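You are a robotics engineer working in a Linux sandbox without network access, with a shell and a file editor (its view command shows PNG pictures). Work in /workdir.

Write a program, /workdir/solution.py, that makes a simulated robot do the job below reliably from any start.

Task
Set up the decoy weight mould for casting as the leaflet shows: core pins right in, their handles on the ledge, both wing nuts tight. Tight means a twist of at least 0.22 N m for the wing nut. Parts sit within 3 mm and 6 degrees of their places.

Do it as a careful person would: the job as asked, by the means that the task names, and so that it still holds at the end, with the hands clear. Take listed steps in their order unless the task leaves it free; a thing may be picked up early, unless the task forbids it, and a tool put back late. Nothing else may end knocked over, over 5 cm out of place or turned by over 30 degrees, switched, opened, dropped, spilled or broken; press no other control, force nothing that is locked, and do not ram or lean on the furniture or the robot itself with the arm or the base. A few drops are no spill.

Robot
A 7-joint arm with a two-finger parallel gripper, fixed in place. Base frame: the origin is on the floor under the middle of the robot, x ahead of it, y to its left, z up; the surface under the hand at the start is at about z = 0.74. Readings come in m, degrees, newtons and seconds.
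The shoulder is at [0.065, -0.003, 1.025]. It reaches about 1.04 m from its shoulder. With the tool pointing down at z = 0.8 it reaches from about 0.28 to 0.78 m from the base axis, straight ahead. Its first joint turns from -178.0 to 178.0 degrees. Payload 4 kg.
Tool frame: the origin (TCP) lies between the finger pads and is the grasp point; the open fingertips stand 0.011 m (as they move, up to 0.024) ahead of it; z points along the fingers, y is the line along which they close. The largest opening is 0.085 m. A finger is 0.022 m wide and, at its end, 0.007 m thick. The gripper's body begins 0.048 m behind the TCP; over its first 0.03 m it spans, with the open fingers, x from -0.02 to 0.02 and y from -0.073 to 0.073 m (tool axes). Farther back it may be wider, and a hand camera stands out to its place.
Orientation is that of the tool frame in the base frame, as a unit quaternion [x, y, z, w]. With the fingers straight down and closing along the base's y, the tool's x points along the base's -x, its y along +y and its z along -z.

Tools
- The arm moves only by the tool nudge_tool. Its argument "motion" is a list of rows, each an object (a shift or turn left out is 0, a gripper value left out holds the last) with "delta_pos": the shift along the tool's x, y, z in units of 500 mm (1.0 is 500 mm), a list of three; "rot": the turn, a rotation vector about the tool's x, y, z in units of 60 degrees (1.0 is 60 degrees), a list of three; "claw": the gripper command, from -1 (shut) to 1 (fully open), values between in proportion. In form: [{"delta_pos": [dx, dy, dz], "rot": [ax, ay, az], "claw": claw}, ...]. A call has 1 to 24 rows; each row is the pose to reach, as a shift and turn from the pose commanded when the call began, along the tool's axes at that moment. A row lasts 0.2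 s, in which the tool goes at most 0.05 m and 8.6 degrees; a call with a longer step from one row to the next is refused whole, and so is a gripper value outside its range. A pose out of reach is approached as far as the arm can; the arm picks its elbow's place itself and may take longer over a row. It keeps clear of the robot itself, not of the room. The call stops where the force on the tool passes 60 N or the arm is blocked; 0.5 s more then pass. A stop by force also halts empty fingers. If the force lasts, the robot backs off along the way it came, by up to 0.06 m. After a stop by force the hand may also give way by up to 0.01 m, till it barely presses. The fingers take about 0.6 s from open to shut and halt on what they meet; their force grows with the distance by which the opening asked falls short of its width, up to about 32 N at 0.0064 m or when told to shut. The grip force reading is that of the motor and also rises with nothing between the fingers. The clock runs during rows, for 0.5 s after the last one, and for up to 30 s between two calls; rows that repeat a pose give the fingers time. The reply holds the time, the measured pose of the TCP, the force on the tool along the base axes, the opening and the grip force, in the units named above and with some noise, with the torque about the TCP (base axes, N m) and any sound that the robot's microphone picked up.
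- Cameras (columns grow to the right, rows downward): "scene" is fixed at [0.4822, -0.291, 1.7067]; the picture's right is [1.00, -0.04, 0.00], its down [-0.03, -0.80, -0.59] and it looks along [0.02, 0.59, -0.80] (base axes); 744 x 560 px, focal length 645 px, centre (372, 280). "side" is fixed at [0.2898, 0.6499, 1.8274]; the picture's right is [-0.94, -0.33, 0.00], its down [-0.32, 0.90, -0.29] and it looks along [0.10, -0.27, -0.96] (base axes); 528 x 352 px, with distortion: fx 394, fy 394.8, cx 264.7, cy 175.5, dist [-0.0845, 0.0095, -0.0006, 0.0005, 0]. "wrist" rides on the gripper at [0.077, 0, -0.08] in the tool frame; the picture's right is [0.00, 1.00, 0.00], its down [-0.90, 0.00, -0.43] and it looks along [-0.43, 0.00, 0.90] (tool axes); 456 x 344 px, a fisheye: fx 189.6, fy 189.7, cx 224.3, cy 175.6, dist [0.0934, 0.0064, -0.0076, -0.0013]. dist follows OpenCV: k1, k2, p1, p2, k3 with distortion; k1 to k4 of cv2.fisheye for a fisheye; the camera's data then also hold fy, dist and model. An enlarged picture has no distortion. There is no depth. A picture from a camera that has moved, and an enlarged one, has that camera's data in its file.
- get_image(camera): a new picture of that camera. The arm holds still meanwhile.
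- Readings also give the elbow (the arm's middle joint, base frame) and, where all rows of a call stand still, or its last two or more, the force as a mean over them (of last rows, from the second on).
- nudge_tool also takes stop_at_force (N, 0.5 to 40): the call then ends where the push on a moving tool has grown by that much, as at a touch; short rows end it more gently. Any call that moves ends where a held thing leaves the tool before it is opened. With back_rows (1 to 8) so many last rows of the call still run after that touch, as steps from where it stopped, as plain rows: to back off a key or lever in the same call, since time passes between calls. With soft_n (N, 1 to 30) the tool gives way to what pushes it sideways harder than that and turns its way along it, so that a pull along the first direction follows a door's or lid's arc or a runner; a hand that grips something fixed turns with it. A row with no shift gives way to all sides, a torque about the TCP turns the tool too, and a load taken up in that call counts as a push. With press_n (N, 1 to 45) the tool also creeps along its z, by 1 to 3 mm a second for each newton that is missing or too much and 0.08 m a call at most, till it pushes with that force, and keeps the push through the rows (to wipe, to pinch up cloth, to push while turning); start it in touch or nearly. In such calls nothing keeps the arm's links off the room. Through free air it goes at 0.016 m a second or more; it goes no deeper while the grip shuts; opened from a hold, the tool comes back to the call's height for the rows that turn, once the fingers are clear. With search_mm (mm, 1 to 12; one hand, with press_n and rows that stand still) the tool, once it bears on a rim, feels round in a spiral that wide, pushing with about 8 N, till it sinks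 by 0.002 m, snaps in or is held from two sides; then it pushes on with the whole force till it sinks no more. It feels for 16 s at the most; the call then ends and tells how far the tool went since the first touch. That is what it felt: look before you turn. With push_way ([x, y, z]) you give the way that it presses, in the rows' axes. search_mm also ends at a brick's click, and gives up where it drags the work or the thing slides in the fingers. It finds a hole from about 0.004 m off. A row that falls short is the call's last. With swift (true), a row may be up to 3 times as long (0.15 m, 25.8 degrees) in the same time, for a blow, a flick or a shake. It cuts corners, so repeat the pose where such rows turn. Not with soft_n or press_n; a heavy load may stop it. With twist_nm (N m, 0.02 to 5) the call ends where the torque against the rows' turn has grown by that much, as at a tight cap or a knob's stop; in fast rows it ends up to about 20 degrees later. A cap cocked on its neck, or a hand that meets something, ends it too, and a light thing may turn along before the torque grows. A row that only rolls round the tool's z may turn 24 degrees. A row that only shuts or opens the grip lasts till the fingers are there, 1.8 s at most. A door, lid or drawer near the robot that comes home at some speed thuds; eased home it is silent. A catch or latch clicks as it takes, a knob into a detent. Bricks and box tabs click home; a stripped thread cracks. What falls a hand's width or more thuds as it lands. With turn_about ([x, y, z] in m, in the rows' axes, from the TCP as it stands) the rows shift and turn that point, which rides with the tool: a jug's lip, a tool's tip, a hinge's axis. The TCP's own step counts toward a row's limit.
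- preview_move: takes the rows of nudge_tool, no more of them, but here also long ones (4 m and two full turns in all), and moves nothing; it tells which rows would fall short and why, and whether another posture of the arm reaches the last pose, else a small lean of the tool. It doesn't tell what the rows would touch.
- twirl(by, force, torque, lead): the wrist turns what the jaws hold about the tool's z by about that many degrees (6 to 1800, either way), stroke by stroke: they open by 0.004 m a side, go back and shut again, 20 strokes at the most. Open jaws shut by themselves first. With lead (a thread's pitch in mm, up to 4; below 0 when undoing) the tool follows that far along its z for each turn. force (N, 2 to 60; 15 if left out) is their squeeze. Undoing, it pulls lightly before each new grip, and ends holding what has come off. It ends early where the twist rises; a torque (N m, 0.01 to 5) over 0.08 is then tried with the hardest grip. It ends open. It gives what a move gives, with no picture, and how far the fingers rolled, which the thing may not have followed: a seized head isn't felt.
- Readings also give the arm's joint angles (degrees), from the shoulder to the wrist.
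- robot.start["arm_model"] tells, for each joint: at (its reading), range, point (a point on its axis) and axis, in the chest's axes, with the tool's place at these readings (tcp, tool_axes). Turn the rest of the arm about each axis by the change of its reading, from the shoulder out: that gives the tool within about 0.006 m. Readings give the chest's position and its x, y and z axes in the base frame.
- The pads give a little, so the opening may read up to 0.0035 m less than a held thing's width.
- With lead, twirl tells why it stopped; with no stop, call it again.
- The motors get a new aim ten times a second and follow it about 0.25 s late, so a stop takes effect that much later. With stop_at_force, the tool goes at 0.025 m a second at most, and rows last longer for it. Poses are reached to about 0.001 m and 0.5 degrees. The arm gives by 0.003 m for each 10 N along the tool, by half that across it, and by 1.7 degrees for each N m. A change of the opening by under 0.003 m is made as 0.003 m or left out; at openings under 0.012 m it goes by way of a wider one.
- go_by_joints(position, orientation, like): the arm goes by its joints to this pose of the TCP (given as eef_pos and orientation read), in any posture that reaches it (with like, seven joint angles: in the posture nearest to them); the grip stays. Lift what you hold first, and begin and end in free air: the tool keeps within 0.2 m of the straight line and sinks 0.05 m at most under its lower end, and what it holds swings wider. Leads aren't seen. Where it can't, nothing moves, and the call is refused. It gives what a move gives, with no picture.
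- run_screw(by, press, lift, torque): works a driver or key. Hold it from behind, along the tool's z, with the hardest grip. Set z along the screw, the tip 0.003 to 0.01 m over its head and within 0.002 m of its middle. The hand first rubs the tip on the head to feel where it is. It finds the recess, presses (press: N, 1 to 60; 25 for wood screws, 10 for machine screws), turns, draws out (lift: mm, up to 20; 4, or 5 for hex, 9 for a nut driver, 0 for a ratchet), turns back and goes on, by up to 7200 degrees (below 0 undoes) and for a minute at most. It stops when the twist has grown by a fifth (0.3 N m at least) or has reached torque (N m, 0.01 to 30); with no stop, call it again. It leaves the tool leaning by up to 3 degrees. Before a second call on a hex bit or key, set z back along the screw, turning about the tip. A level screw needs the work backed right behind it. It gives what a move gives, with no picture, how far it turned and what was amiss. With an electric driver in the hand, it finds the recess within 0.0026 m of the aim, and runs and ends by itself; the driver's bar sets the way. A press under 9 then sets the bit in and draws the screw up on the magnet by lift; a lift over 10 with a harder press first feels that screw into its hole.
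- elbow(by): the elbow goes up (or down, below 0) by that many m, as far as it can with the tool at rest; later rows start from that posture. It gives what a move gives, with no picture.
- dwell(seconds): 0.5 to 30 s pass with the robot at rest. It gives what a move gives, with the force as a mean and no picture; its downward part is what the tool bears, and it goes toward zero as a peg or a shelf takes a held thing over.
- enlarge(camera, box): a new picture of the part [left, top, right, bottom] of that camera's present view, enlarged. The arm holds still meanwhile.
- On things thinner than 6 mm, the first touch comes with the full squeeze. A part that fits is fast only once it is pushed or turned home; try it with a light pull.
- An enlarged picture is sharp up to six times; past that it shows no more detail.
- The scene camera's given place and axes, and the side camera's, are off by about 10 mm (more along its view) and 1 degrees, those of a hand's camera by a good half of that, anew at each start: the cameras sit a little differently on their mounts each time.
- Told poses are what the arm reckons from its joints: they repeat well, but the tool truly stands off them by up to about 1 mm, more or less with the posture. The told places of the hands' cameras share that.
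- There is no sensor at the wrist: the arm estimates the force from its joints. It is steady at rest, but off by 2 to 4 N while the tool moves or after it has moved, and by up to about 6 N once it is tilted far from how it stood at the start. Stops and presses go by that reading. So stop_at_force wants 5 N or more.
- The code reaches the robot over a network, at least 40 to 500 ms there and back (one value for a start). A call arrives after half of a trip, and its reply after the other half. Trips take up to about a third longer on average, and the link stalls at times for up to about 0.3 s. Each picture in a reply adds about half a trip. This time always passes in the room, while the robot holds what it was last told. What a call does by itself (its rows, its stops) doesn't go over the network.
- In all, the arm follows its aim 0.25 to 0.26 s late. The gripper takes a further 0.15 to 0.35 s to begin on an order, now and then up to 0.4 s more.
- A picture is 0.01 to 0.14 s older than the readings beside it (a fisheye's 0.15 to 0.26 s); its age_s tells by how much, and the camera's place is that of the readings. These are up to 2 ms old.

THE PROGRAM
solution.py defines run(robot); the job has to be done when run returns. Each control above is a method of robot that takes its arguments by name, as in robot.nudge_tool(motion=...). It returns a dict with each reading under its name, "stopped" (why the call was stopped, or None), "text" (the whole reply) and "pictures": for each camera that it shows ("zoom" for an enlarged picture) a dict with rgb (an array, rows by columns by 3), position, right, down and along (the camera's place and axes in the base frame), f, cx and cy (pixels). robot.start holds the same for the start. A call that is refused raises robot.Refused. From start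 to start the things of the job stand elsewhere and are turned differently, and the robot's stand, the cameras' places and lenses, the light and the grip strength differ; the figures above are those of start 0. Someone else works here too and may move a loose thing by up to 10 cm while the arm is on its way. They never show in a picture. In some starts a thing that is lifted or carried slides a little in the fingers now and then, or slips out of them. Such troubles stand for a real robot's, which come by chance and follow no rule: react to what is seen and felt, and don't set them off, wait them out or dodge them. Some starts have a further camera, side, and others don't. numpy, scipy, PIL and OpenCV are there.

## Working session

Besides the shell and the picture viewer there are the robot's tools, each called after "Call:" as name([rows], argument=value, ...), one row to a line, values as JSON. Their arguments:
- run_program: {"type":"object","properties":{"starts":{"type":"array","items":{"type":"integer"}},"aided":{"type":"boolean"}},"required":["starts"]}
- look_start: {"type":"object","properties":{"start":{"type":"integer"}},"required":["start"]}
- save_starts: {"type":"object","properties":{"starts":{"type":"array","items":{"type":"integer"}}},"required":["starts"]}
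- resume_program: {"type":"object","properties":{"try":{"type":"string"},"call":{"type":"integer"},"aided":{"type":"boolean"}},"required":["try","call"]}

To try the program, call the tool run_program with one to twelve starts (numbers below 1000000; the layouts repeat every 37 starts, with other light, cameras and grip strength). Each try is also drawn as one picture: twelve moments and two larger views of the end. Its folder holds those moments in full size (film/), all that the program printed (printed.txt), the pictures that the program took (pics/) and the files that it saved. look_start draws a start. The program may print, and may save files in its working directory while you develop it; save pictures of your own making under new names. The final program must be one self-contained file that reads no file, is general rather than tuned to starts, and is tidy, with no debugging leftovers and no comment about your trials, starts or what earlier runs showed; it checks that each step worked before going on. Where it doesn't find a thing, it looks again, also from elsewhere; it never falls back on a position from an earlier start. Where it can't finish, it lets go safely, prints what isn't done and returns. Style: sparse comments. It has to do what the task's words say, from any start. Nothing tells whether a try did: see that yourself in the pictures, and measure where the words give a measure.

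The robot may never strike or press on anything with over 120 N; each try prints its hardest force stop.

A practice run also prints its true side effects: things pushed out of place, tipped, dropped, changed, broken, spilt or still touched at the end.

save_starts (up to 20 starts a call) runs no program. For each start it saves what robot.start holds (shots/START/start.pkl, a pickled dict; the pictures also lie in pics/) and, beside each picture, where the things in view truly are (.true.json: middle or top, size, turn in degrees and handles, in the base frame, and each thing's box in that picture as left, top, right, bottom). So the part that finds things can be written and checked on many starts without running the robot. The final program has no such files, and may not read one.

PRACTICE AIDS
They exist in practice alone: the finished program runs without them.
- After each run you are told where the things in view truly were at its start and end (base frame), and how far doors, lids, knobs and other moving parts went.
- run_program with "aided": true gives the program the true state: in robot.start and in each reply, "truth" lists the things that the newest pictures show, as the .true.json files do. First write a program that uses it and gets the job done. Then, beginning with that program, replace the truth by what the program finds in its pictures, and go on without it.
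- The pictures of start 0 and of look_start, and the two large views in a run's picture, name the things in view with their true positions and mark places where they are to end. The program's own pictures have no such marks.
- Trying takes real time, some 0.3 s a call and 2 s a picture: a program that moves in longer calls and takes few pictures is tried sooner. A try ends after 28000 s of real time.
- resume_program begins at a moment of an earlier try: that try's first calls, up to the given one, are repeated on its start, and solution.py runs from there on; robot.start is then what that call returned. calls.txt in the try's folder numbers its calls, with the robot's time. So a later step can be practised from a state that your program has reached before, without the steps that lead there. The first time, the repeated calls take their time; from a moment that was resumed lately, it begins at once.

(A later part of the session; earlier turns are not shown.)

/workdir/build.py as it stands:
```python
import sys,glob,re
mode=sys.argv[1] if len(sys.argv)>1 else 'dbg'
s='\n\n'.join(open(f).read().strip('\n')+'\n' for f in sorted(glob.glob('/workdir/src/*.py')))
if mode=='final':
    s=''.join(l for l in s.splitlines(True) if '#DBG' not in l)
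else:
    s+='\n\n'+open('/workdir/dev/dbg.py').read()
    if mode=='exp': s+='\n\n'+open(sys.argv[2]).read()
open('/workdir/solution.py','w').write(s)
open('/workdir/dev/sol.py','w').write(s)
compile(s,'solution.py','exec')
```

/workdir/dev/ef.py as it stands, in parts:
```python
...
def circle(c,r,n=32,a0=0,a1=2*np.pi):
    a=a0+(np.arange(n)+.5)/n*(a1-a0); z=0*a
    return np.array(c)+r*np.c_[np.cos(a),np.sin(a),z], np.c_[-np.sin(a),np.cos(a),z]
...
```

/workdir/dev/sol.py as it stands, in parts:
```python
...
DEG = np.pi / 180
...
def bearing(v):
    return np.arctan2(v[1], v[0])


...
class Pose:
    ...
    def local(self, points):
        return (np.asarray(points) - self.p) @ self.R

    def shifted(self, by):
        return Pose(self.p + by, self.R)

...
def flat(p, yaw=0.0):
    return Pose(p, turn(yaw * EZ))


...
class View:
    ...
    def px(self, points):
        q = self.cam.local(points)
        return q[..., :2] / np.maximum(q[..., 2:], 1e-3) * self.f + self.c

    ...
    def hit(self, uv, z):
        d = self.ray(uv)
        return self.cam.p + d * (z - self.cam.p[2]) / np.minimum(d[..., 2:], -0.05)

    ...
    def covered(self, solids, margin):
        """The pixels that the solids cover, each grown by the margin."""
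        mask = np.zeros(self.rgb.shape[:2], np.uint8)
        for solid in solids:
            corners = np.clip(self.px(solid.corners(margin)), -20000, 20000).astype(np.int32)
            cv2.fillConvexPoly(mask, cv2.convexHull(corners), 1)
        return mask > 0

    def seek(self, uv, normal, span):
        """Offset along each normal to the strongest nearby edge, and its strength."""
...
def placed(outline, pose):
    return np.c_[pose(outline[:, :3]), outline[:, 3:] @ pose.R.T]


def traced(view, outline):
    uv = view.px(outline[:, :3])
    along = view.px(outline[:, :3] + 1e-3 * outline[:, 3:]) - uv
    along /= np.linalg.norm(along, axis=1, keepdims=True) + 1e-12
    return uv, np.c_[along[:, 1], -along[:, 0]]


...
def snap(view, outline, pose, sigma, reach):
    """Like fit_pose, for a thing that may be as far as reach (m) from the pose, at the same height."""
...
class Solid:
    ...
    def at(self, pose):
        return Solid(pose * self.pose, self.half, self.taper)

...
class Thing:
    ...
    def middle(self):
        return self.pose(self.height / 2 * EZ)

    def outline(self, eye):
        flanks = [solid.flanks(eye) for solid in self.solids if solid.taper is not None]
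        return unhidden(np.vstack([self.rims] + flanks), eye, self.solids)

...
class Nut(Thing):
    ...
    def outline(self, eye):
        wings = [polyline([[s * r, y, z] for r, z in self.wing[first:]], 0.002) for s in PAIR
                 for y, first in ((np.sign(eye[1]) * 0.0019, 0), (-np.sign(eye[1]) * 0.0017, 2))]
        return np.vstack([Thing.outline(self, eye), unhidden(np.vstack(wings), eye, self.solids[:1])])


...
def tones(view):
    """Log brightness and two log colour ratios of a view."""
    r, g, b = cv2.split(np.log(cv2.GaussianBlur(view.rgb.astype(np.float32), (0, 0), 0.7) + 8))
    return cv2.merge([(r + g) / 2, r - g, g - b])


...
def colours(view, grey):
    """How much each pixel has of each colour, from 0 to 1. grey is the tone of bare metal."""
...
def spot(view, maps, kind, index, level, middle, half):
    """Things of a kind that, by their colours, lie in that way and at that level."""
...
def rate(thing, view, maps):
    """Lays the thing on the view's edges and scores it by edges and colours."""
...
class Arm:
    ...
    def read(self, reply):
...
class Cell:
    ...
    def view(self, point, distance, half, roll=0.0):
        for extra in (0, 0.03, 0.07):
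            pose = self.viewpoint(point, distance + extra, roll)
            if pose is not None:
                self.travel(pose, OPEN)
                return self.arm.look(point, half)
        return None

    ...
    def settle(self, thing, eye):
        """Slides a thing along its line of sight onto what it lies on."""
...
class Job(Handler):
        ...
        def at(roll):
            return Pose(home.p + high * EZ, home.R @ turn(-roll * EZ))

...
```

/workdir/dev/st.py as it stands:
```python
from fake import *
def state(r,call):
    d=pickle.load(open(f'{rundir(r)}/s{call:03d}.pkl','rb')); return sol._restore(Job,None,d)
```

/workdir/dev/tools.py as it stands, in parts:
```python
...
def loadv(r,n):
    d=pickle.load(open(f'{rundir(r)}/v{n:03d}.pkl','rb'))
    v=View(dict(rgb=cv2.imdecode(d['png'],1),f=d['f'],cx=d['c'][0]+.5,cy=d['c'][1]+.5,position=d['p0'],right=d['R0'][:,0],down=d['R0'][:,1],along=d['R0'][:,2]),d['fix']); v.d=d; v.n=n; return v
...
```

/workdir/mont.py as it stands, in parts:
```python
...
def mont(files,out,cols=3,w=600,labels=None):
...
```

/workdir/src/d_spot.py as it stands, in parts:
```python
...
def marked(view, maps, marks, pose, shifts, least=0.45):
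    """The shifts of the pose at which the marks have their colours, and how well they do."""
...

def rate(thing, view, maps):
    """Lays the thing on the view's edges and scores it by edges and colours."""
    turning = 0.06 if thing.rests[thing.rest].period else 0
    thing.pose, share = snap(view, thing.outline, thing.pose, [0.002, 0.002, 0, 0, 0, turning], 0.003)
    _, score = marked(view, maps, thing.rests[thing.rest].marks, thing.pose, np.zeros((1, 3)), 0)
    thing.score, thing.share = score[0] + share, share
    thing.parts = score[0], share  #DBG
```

View /workdir/m1.png

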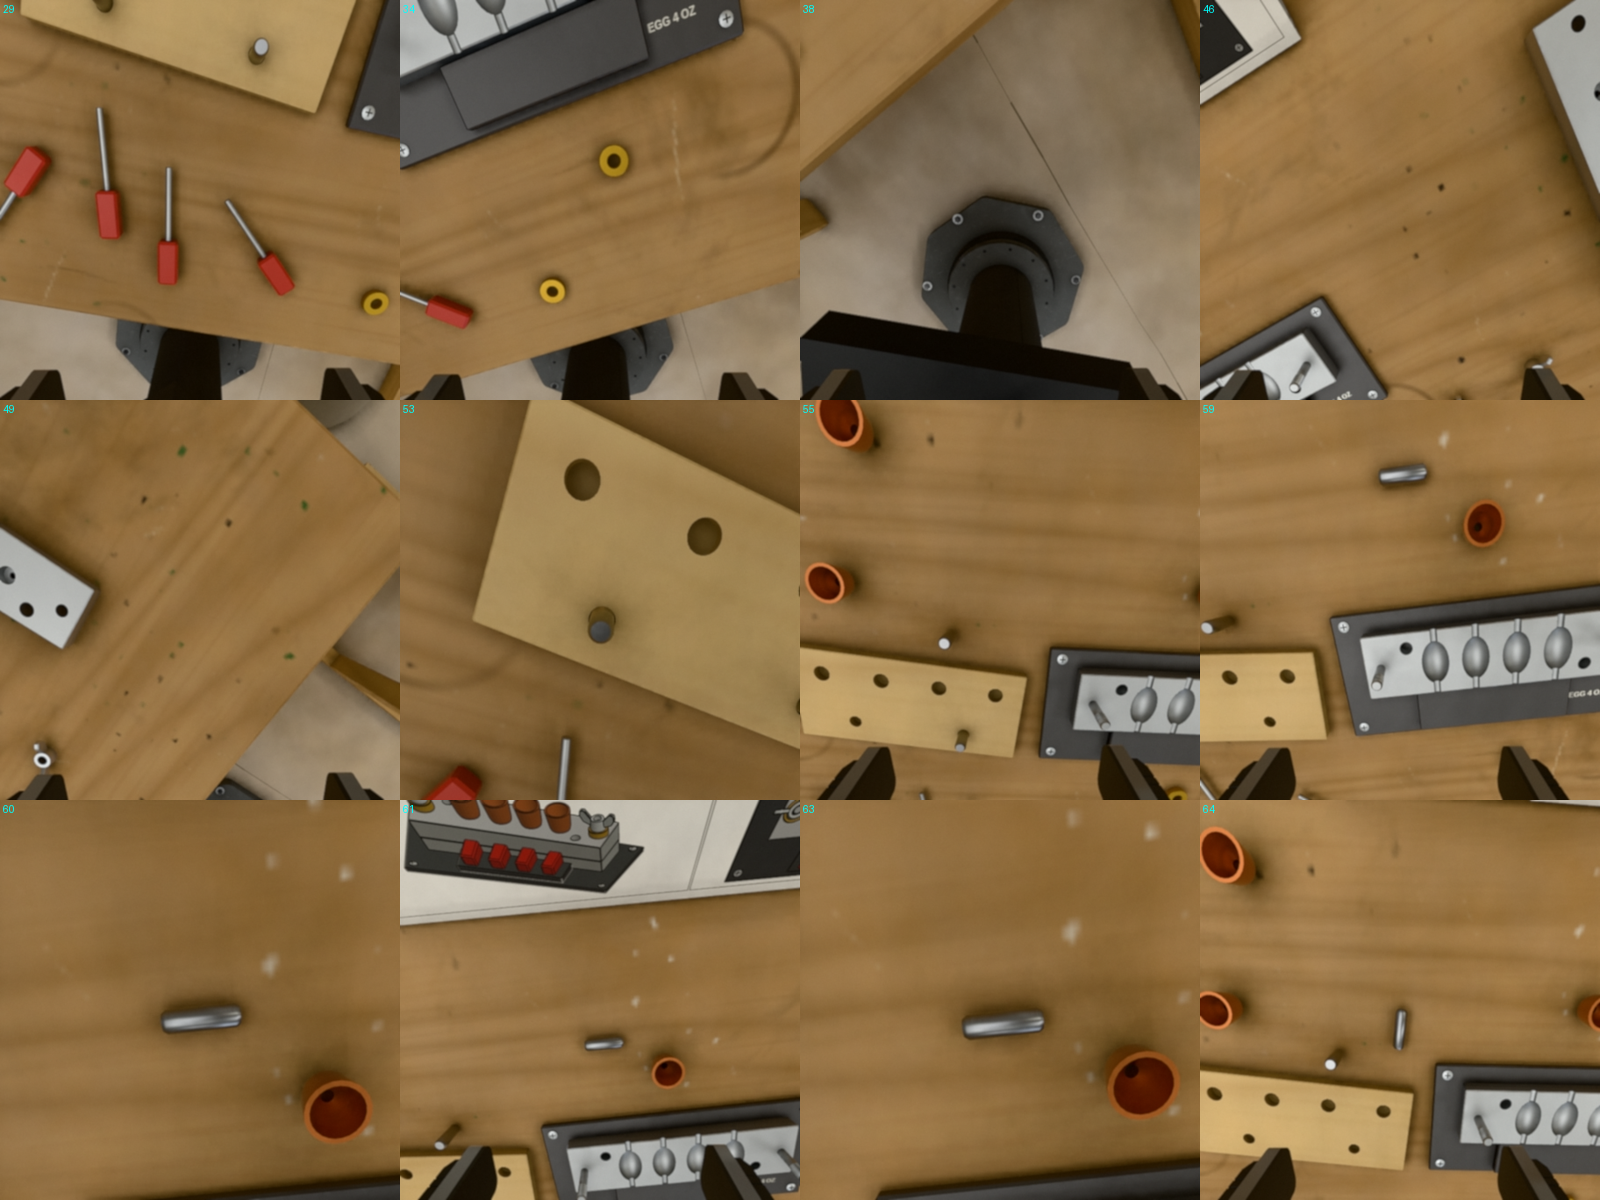

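```bash
cd /workdir; cat > dev/t_ly.py <<'EOF'
from st import *
import sys
def look(run,call,views,kind,idx):
    c=state(run,call); ims=[]; lab=[]
    for n in views:
        v=loadv(run,n); maps=colours(v,c.grey)
        F=spot(v,maps,kind,idx,c.bench,v.d['point'],1.4*v.d['half'])
        for t in F: c.settle(t,v.cam.p); rate(t,v,maps)
        F.sort(key=lambda t:-t.score)
        print(n,[(np.round(t.parts,2).tolist(),np.round(t.middle(),4).tolist(),round(bearing(t.pose.R[:,2])/DEG)) for t in F[:3]])
        u=v.px(F[0].middle() if F else v.d['point']); r=int(.03*v.f/np.linalg.norm(v.cam.p-v.d['point']))
        S=400/(2*r); M=np.array([[S,0,200-S*u[0]],[0,S,200-S*u[1]]])
        im=cv2.warpAffine(v.rgb,M,(400,400),flags=cv2.INTER_CUBIC)
        if F:
            t=F[0]; e=placed(t.outline(t.pose.local(v.cam.p)),t.pose); uv,nn=traced(v,e); o,s=v.seek(uv,nn,2)
            for p,oo,ss in zip(uv,o,s):
                cv2.circle(im,tuple(np.round((p*S+M[:,2])*8).astype(int)),12,(0,255,0) if abs(oo)<1.2 and ss>5 else (0,0,255),-1,cv2.LINE_AA,3)
        ims.append(im); lab.append(str(n))
    return ims,lab
if __name__=='__main__':
    a,l=look('20:3',142,[59,60,63,65,66,70,74,76],Pin,1)
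    b,m=look('20:1',int(sys.argv[1]),[171,172,173,174,175,212,213,214],Cup,1)
    mont.mont(a+b,'/workdir/m1.png',4,400,labels=l+m)
EOF
ls runs/020_start1/s*.pkl | tail -12 | tr '\n' ' '; ls runs/020_start3/s*.pkl| tr '\n' ' '; grep -v rows runs/020_start1/say.txt | grep -v "travel gap" | awk '{c=substr($1,3)+0} c>=690&&c<=860' | cut -c1-230
```

```text
runs/020_start1/s513.pkl runs/020_start1/s531.pkl runs/020_start1/s554.pkl runs/020_start1/s591.pkl runs/020_start1/s669.pkl runs/020_start1/s683.pkl runs/020_start1/s696.pkl runs/020_start1/s704.pkl runs/020_start1/s782.pkl runs/020_start1/s852.pkl runs/020_start1/s859.pkl runs/020_start1/s874.pkl runs/020_start3/s056.pkl runs/020_start3/s128.pkl runs/020_start3/s142.pkl [c691 t1209 r1348] standoff 167 pouring cup snap [0.19,0.12,0.] 0.7727 both [0.02,0.04,-0.29,0.,0.,0.] 0.7613 ('truth', [1.0, 0.3, 0.2], 58.0, 0)
[c694 t1214 r1351] gripped 0.026 off [0.7,0.41,-1.07]
[c697 t1220 r1360] in hand 168 pouring cup [-0.31,0.11,0.8] [-0.9,-0.5,-0.] 0.6588 ('truth', [1.0, -0.3, -1.2], 58.0, 1)
[c698 t1220 r1361] sight 169 [0.08,-0.01,-0.69,-0.09,0.31,-1.46] 0.6023
[c700 t1225 r1369] down [0.56,0.41,1.21] 0.001897
[c704 t1230 r1379] confirm 170 pouring cup 0 [0.38,-0.42,0.16] 0.6855 ('truth', [1.2, -0.1, -0.3], 58.0, 0)
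[c706 t1232 r1381] scan 171 []
[c706 t1232 r1381] patch 171 pouring cup 952 [0.5289,0.2163,0.7478]
[c706 t1232 r1381] gather pouring cup width 0.02556 z -1.91e-14 lean 0 slack 0.02
[c710 t1239 r1387] gripped 0.0239 off [-0.15,-0.31,-0.28]
[c717 t1252 r1401] scan 172 [('pouring cup', 1, [1.0, 0.76], [-29.9, -4.6, -3.5])]
[c719 t1254 r1403] scan 173 []
[c719 t1254 r1403] patch 173 pouring cup 964 [0.478,0.1811,0.7478]
[c719 t1254 r1404] gather pouring cup width 0.02479 z -1.987e-14 lean 0 slack 0.02
[c723 t1262 r1409] gripped 0.0251 off [0.12,-0.18,0.57]
[c730 t1275 r1423] scan 174 [('pouring cup', 1, [1.0, 0.76], [-27.9, -5.5, -3.5])]
[c732 t1277 r1425] scan 175 [('pouring cup', 0, [0.91, 0.28], [-28.6, -7.1, -0.2])]
[c732 t1277 r1425] patch 175 pouring cup 957 [0.48,0.18,0.7478]
[c732 t1277 r1425] gather pouring cup width 0.02493 z -1.976e-14 lean -4 slack 0.02
[c736 t1284 r1430] gripped 0.0251 off [-0.17,0.51,-0.62]
[c743 t1298 r1445] scan 176 [('pouring cup', 1, [1.0, 0.79], [-27.7, -5.2, -3.5])]
[c745 t1300 r1447] scan 177 [('pouring cup', 0, [0.91, 0.29], [-28.5, -6.0, -0.2])]
[c745 t1300 r1447] patch 177 pouring cup 964 [0.4802,0.1804,0.7478]
[c745 t1300 r1447] gather pouring cup width 0.02519 z -2.021e-14 lean 0 slack 0.02
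[c749 t1307 r1452] gripped 0.0251 off [0.31,0.65,-0.16]
[c756 t1320 r1466] scan 178 [('pouring cup', 1, [1.0, 0.7], [-28.4, -3.5, -3.5])]
[c758 t1322 r1468] scan 179 [('pouring cup', 0, [0.91, 0.31], [-29.6, -4.6, -0.2])]
[c758 t1322 r1468] patch 179 pouring cup 958 [0.4793,0.1819,0.7478]
[c758 t1322 r1468] gather pouring cup width 0.02494 z -2.021e-14 lean 0 slack 0.02
[c762 t1330 r1473] gripped 0.0251 off [0.42,0.3,-0.24]
[c769 t1343 r1488] scan 180 []
[c769 t1343 r1488] patch 180 pouring cup 942 [0.4795,0.1819,0.7478]
[c771 t1345 r1490] scan 181 []
[c771 t1345 r1490] patch 181 pouring cup 971 [0.4793,0.1815,0.7478]
[c771 t1345 r1490] gather pouring cup width 0.02481 z -2.154e-14 lean 0 slack 0.02
[c775 t1352 r1496] gripped 0.0251 off [-0.49,0.51,-0.54]
[c782 t1366 r1509] scan 182 [('pouring cup', 1, [1.0, 0.69], [-28.6, -3.6, -3.5])]
[c782 t1366 r1509] TROUBLE a pouring cup could not be made out
[c785 t1368 r1512] confirm 184 pouring cup 0 [0.16,-0.17,0.14] 0.7202 ('truth', [1.2, -0.1, -0.3], 58.0, 0)
[c787 t1371 r1514] scan 185 [('pouring cup', 0, [0.95, 0.25], [-29.5, -6.0, -0.2])]
[c787 t1371 r1514] patch 185 pouring cup 951 [0.4791,0.1813,0.7478]
[c787 t1371 r1514] gather pouring cup width 0.0259 z -1.943e-14 lean 0 slack 0.02
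[c791 t1378 r1520] gripped 0.0248 off [-0.35,-0.34,0.59]
[c798 t1390 r1532] scan 186 [('pouring cup', 1, [1.0, 0.78], [-27.3, -5.8, -3.5])]
[c800 t1392 r1534] scan 187 []
[c800 t1392 r1534] patch 187 pouring cup 963 [0.4803,0.18,0.7478]
[c800 t1392 r1534] gather pouring cup width 0.02573 z -1.987e-14 lean 0 slack 0.02
[c804 t1399 r1539] gripped 0.0239 off [-0.43,0.17,0.61]
[c811 t1413 r1554] scan 188 []
[c811 t1413 r1554] patch 188 pouring cup 929 [0.4781,0.1813,0.7478]
[c813 t1414 r1555] scan 189 [('pouring cup', 1, [0.79, 0.37], [-37.8, -8.9, -3.5])]
[c813 t1414 r1555] patch 189 pouring cup 979 [0.4777,0.1815,0.7478]
[c813 t1414 r1556] gather pouring cup width 0.02755 z -2.165e-14 lean -13 slack 0.02
[c817 t1426 r1563] gripped 0.0232 off [0.58,-0.37,-0.29]
[c819 t1430 r1568] elbow [38.1,33.5,27.1,116.1,-46.8,30.5,-106.1]
[c826 t1445 r1583] scan 190 [('pouring cup', 1, [0.99, 0.71], [60.3, -97.7, -3.5])]
[c828 t1447 r1585] scan 191 [('pouring cup', 1, [0.97, 0.56], [60.0, -97.6, -3.5])]
[c828 t1447 r1585] plan pouring cup lean -13 slack 0.018 cost 0.5411
[c830 t1449 r1587] standoff 192 pouring cup snap [0.7,-0.45,0.] 0.6078 both [0.12,-0.24,-0.69,0.,0.,-6.06] 0.5561 ('truth', [1.0, -0.4, -0.5], -87.0, 84)
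[c833 t1454 r1591] gripped 0.0251 off [-0.42,-0.43,-0.11]
[c839 t1467 r1605] elbow [-9.2,67.1,1.6,142.2,33.4,-96.,15.1]
[c842 t1477 r1612] plain posture [10.3,15.9,1.4,88.8,-0.4,75.2,0.8]
[c844 t1479 r1614] scan 193 [('pouring cup', 0, [0.97, 0.81], [59.0, -98.9, -0.2])]
[c844 t1479 r1614] plan pouring cup lean 0 slack 0.018 cost 0.58
[c846 t1481 r1615] standoff 194 pouring cup snap [-0.08,0.04,0.] 0.7219 both [0.03,0.05,0.21,0.,0.,0.] 0.7486 ('truth', [1.0, 0.9, 0.2], -80.0, 0)
[c849 t1486 r1619] gripped 0.026 off [0.32,0.2,0.32]
[c853 t1496 r1631] in hand 195 pouring cup [-0.11,-0.28,0.34] [0.3,-0.,-0.] 0.6458 ('truth', [1.2, 0.3, -0.7], -125.0, 1)
[c854 t1496 r1632] sight 196 [0.36,0.48,0.16,-0.63,0.41,0.07] 0.5248
[c856 t1500 r1637] down [0.06,0.39,0.6] 0.0004371
[c859 t1503 r1641] confirm 197 pouring cup 0 [0.15,0.66,0.1] 0.7177 ('truth', [1.5, 0.4, -0.3], -125.0, 0)
```

```bash
cd /workdir; python3 build.py; cd dev; python3 t_ly.py 704
```

```text
59 [([1.0, 0.26], [0.6197, 0.4473, 0.7449], 132), ([0.67, 0.19], [0.4408, 0.5174, 0.7449], 103), ([0.48, 0.34], [0.5088, 0.4206, 0.7529], 27)]
60 [([1.0, 0.29], [0.6226, 0.45, 0.7449], 133), ([0.89, 0.08], [0.5941, 0.3605, 0.7529], 134), ([0.89, 0.08], [0.5997, 0.3552, 0.7529], 132)]
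63 [([1.0, 0.35], [0.6128, 0.4408, 0.7449], 133), ([0.88, 0.08], [0.5438, 0.411, 0.7529], 131), ([0.79, 0.16], [0.5889, 0.3598, 0.7529], 156)]
65 [([1.0, 0.44], [0.5092, 0.481, 0.7449], 40), ([0.72, 0.11], [0.5405, 0.4079, 0.7529], 118), ([0.58, 0.16], [0.5094, 0.4276, 0.7529], 34)]
66 [([1.0, 0.37], [0.5094, 0.4809, 0.7449], 40), ([0.68, 0.11], [0.5429, 0.4055, 0.7529], 117), ([0.58, 0.18], [0.5084, 0.4285, 0.7529], 37)]
70 [([0.99, 0.23], [0.5107, 0.4772, 0.7449], 54), ([0.77, 0.17], [0.5389, 0.4087, 0.7529], 116), ([0.66, 0.22], [0.5084, 0.4286, 0.7529], 33)]
74 [([1.0, 0.38], [0.5101, 0.4784, 0.7449], 51), ([1.0, 0.24], [0.4759, 0.5076, 0.7449], 16), ([0.87, 0.14], [0.5397, 0.403, 0.7529], 118)]
76 [([0.97, 0.27], [0.5116, 0.4762, 0.7449], 53), ([1.0, 0.18], [0.4756, 0.5066, 0.7449], 18), ([0.78, 0.07], [0.5392, 0.4081, 0.7529], 118)]
171 [([0.79, 0.34], [0.5261, 0.2113, 0.7515], -123), ([0.64, 0.17], [0.5273, 0.214, 0.7515], 36)]
172 [([1.0, 0.76], [0.4811, 0.1824, 0.7515], -152), ([0.6, 0.2], [0.4845, 0.1782, 0.7515], 59)]
173 [([0.79, 0.26], [0.4731, 0.1782, 0.7515], -153), ([0.64, 0.15], [0.4776, 0.1774, 0.7515], 11)]
174 [([1.0, 0.76], [0.4831, 0.1815, 0.7515], -153), ([0.83, 0.22], [0.4828, 0.1791, 0.7515], 69)]
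175 [([0.65, 0.18], [0.4735, 0.1781, 0.7515], -128), ([0.34, 0.14], [0.479, 0.1749, 0.7515], 43)]
212 [([0.63, 0.19], [0.5242, 0.1778, 0.7515], -136), ([0.37, 0.13], [0.5244, 0.1785, 0.7515], 2)]
213 [([1.0, 0.72], [0.5143, 0.1513, 0.7515], -153), ([0.64, 0.18], [0.5154, 0.1549, 0.7515], 8)]
214 [([0.65, 0.17], [0.5042, 0.1498, 0.7515], -134), ([0.68, 0.14], [0.5081, 0.1507, 0.7515], 46)]
```

View /workdir/m1.png

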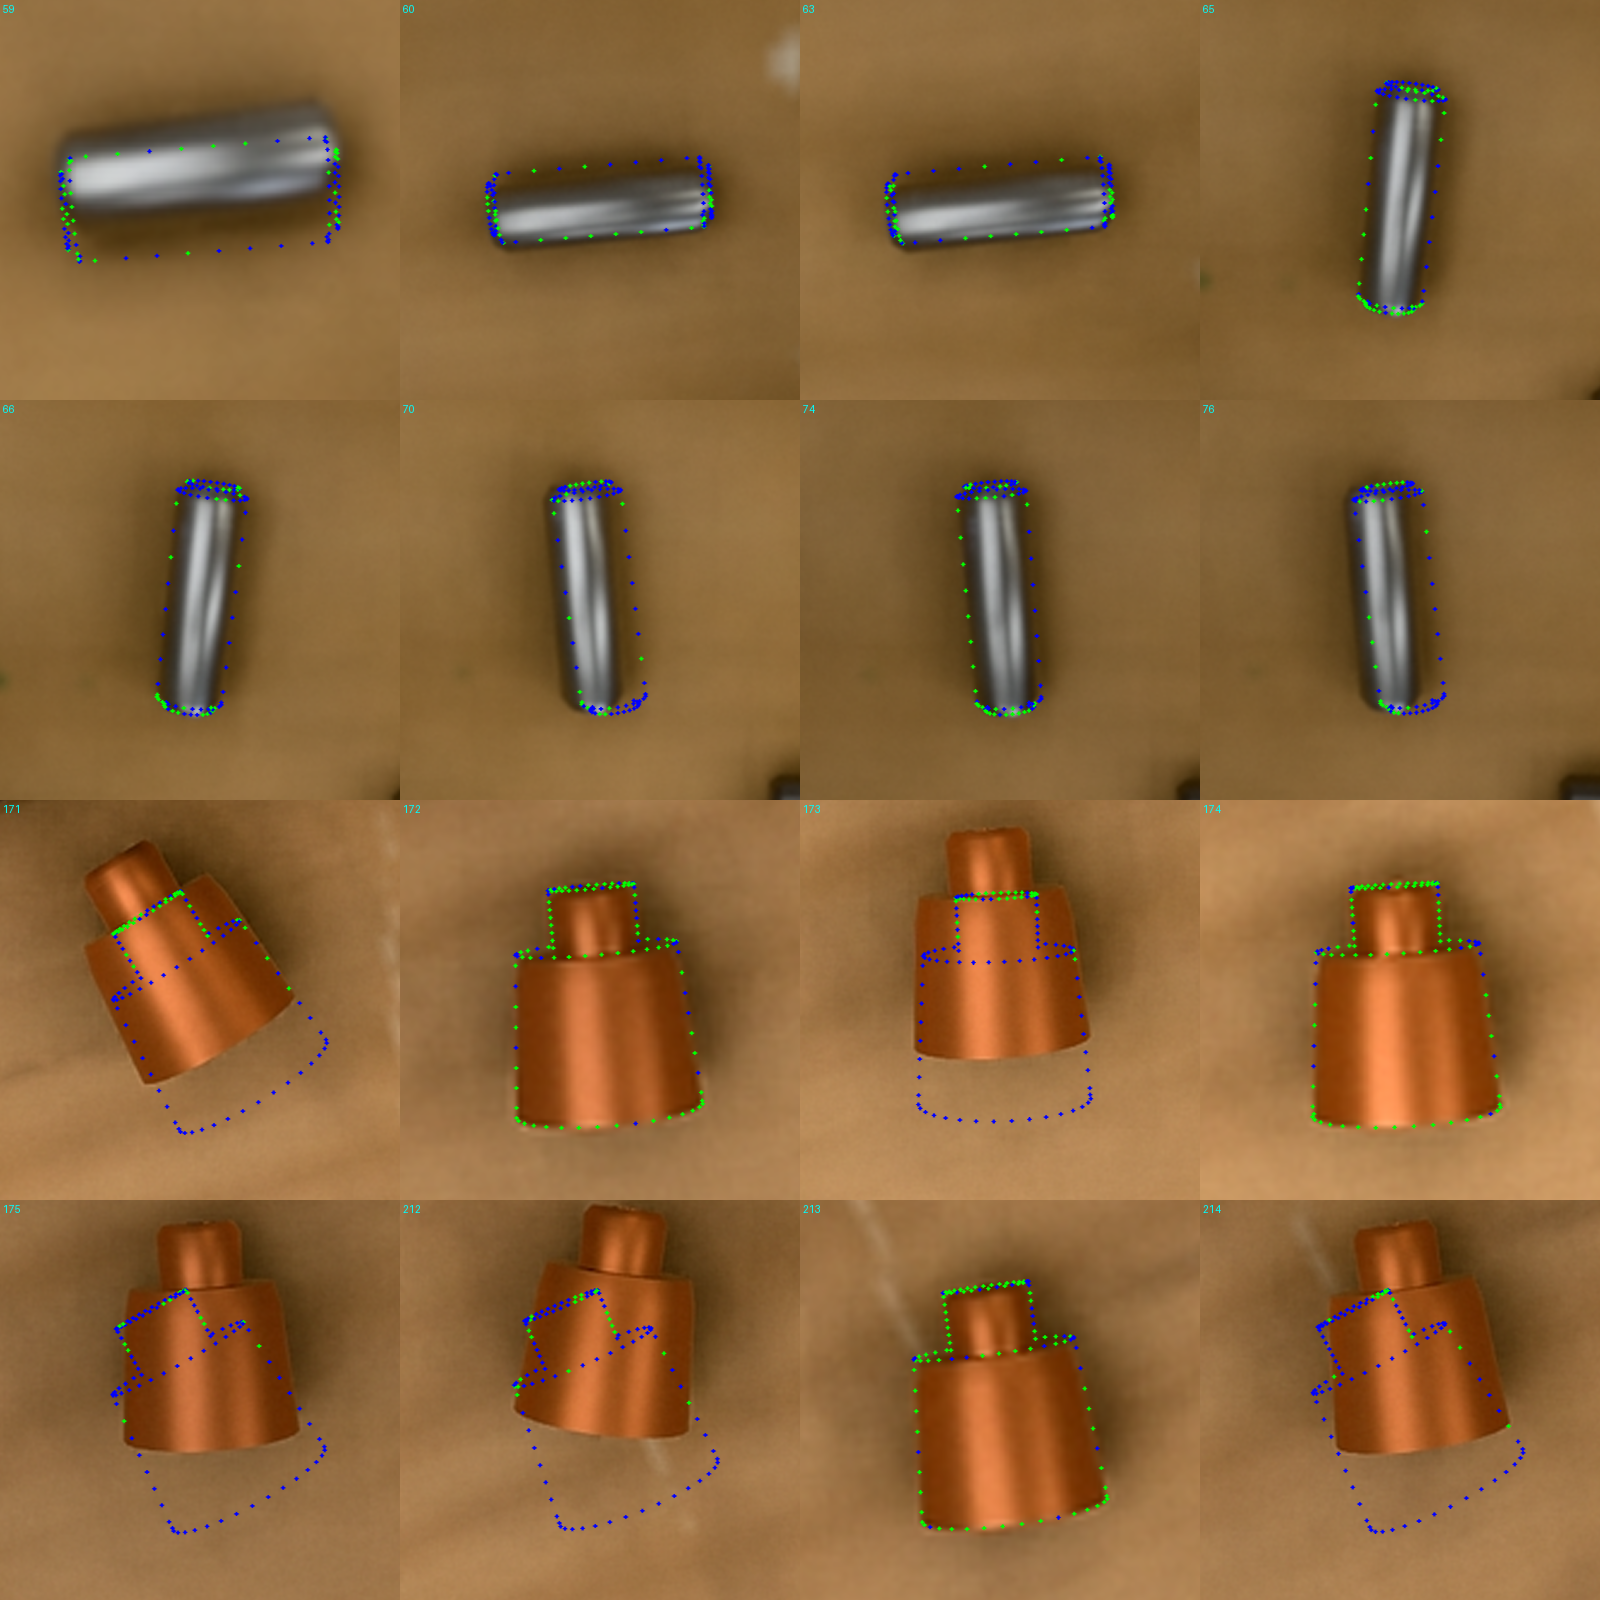

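```bash
cd /workdir/dev; cat > t_ly2.py <<'EOF'
from st import *
ims=[]
for run,call,views in (('20:3',142,[59,60,70,76,15,49]),('20:1',704,[171,173,175,212])):
    c=state(run,call)
    for n in views:
        v=loadv(run,n); m=colours(v,c.grey)
        light,red,yellow=cv2.split(tones(v)-c.grey); tint=np.abs(red)+np.abs(yellow)
        k='steel' if run=='20:3' else 'copper'
        g=lambda a:cv2.cvtColor((255*np.clip(a,0,1)).astype(np.uint8),cv2.COLOR_GRAY2RGB)
        ims+=[v.rgb,g(m[k]),g(tint)]
mont.mont(ims,'/workdir/m1.png',6,300)
EOF
python3 t_ly2.py
```

```text
(no output)
```

View /workdir/m1.png

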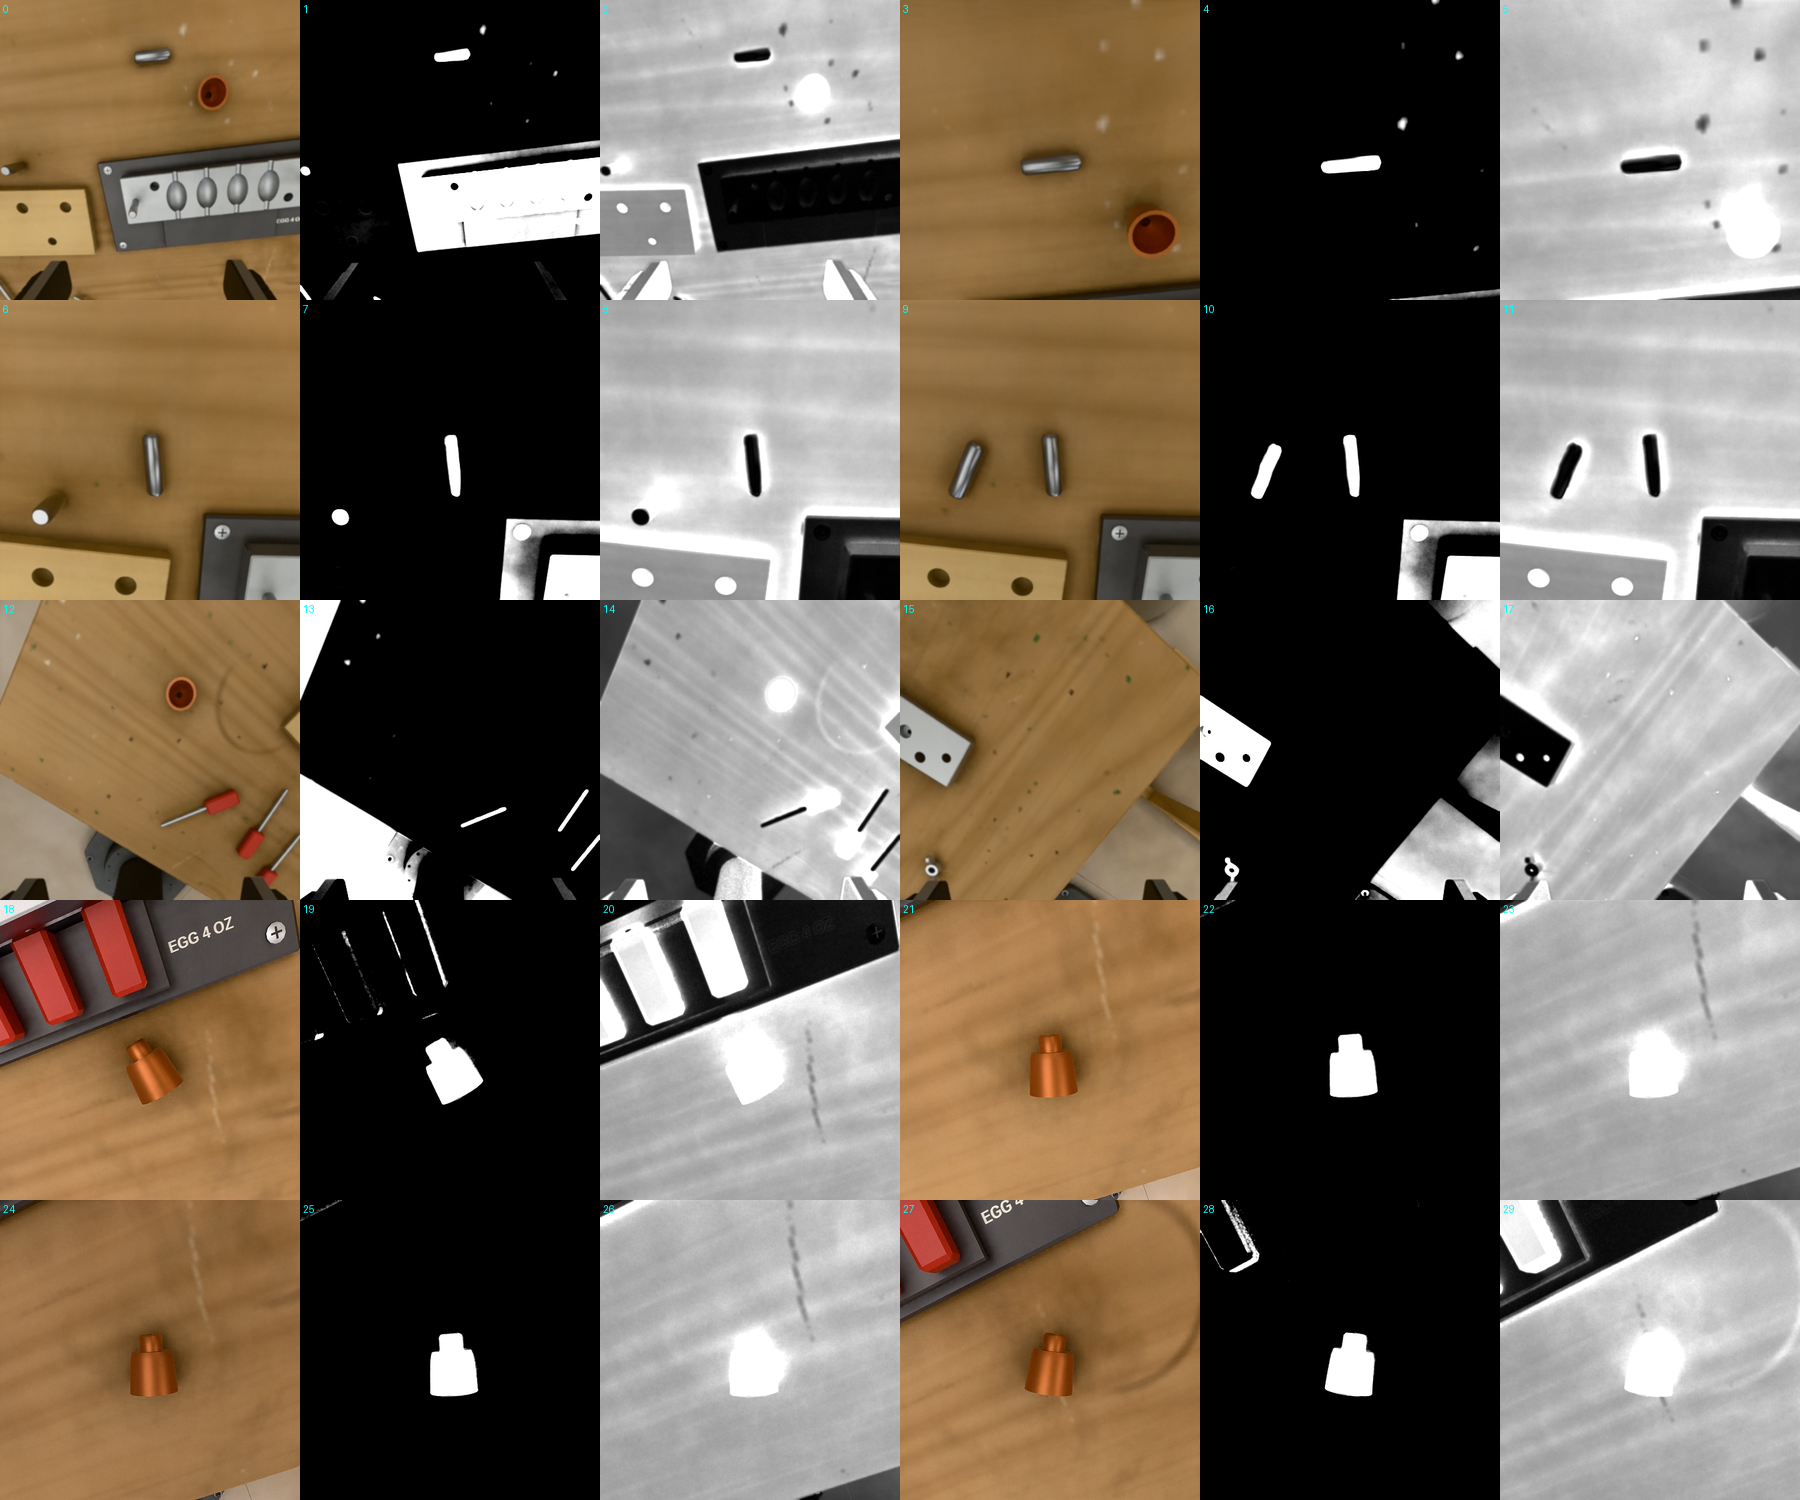

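```bash
cd /workdir; cp -r src /tmp/src_bak4; python3 - <<'EOF'
p='src/d_spot.py'; s=open(p).read()
old=s[s.index('def rate(thing'):]
new='''def overlay(thing, view, image):
    """Lays the thing's silhouette on the patch of its colour. Gives that pose and how alike they are."""
    middle, best = thing.middle(), (0.0, thing.pose)
    centre, scale = view.px(middle), view.f / np.linalg.norm(view.cam.p - middle)
    half, span = int(0.026 * scale), int(0.006 * scale)

    def crop(array, half):
        return cv2.getRectSubPix(np.float32(array), (2 * half + 1,) * 2, tuple(centre))

    image = cv2.GaussianBlur(crop(image, half + span), (0, 0), 0.0005 * scale)
    for yaw in np.arange(-32, 33, 4) * DEG:
        pose = flat(middle, yaw) * thing.pose.shifted(-middle)
        # The flanks of steel mirror the bench.
        shape, around = (crop(view.covered([s.at(pose) for s in thing.solids], margin), half)
                         for margin in (-0.001 * (thing.colour == 'steel'), 0.004))
        alike = np.nan_to_num(cv2.matchTemplate(image + 1e-3, shape, cv2.TM_CCORR_NORMED, mask=around), posinf=0)
        _, score, _, shift = cv2.minMaxLoc(alike)
        if score > best[0]:
            best = score, pose.shifted(view.hit(centre + shift - span, middle[2]) - middle)
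    return best[1], best[0]


def rate(thing, view, maps):
    """Lays the thing on the view's edges, or if it can roll on its patch of colour, and scores the match."""
    if thing.round and thing.rest:
        thing.pose, alike = overlay(thing, view, maps[thing.colour])
        share = max(5 * (alike - 0.82), 0)
        thing.alike = alike  #DBG
    else:
        turning = 0.06 if thing.rests[thing.rest].period else 0
        thing.pose, share = snap(view, thing.outline, thing.pose, [0.002, 0.002, 0, 0, 0, turning], 0.003)
    _, score = marked(view, maps, thing.rests[thing.rest].marks, thing.pose, np.zeros((1, 3)), 0)
    thing.score, thing.share = score[0] + share, share
    thing.parts = score[0], share  #DBG
'''
open(p,'w').write(s.replace(old,new))
EOF
python3 build.py; cd dev; time python3 t_ly.py 704
```

```text
59 [([1.0, 0.54], [0.6228, 0.4484, 0.7449], 135), ([0.33, 0.33], [0.644, 0.2983, 0.7524], 136), ([0.64, 0.0], [0.4389, 0.5149, 0.7449], 118)]
60 [([1.0, 0.57], [0.6216, 0.4481, 0.7449], 134), ([0.62, 0.0], [0.6142, 0.4564, 0.7449], 132), ([0.61, 0.0], [0.5989, 0.3478, 0.7529], 148)]
63 [([1.0, 0.53], [0.6119, 0.4389, 0.7449], 134), ([0.84, 0.0], [0.6127, 0.3313, 0.7449], -14), ([0.62, 0.0], [0.6044, 0.4476, 0.7449], 128)]
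65 [([1.0, 0.48], [0.5096, 0.4807, 0.7449], 40), ([0.63, 0.0], [0.516, 0.486, 0.7449], 40), ([0.6, 0.0], [0.5079, 0.4279, 0.7529], 45)]
66 [([1.0, 0.46], [0.5095, 0.4809, 0.7449], 41), ([0.64, 0.0], [0.5157, 0.4863, 0.7449], 44), ([0.6, 0.0], [0.5084, 0.4272, 0.7529], 36)]
70 [([1.0, 0.48], [0.5098, 0.479, 0.7449], 52), ([0.69, 0.0], [0.5148, 0.485, 0.7449], 48), ([0.6, 0.0], [0.5078, 0.428, 0.7529], 44)]
74 [([1.0, 0.7], [0.4733, 0.5086, 0.7449], 17), ([1.0, 0.51], [0.5103, 0.4783, 0.7449], 52), ([0.71, 0.0], [0.4816, 0.5115, 0.7449], 18)]
76 [([1.0, 0.7], [0.4739, 0.5078, 0.7449], 18), ([1.0, 0.56], [0.5103, 0.4781, 0.7449], 52), ([0.63, 0.0], [0.5156, 0.4848, 0.7449], 52)]
171 [([0.89, 0.42], [0.5275, 0.2158, 0.7515], 24), ([0.6, 0.04], [0.5263, 0.2163, 0.7515], -95)]
172 [([1.0, 0.84], [0.4809, 0.1816, 0.7515], -152), ([0.72, 0.0], [0.4828, 0.182, 0.7515], 61)]
173 [([0.89, 0.39], [0.4767, 0.1816, 0.7515], -4), ([0.67, 0.0], [0.4746, 0.1808, 0.7515], -128)]
174 [([1.0, 0.82], [0.4833, 0.181, 0.7515], -153), ([0.88, 0.0], [0.4839, 0.1798, 0.7515], 50)]
175 [([0.9, 0.4], [0.4803, 0.1777, 0.7515], 60), ([0.6, 0.0], [0.4754, 0.1798, 0.7515], -104)]
212 [([0.89, 0.38], [0.5321, 0.1808, 0.7515], -21), ([0.39, 0.0], [0.5282, 0.1804, 0.7515], -103)]
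213 [([1.0, 0.83], [0.5141, 0.1505, 0.7515], -154), ([0.65, 0.0], [0.5165, 0.1506, 0.7515], 40)]
214 [([0.9, 0.38], [0.5112, 0.1484, 0.7515], 56), ([0.53, 0.0], [0.5065, 0.1502, 0.7515], -102)]
real	0m8.314s
user	0m7.694s
sys	0m0.252s
```

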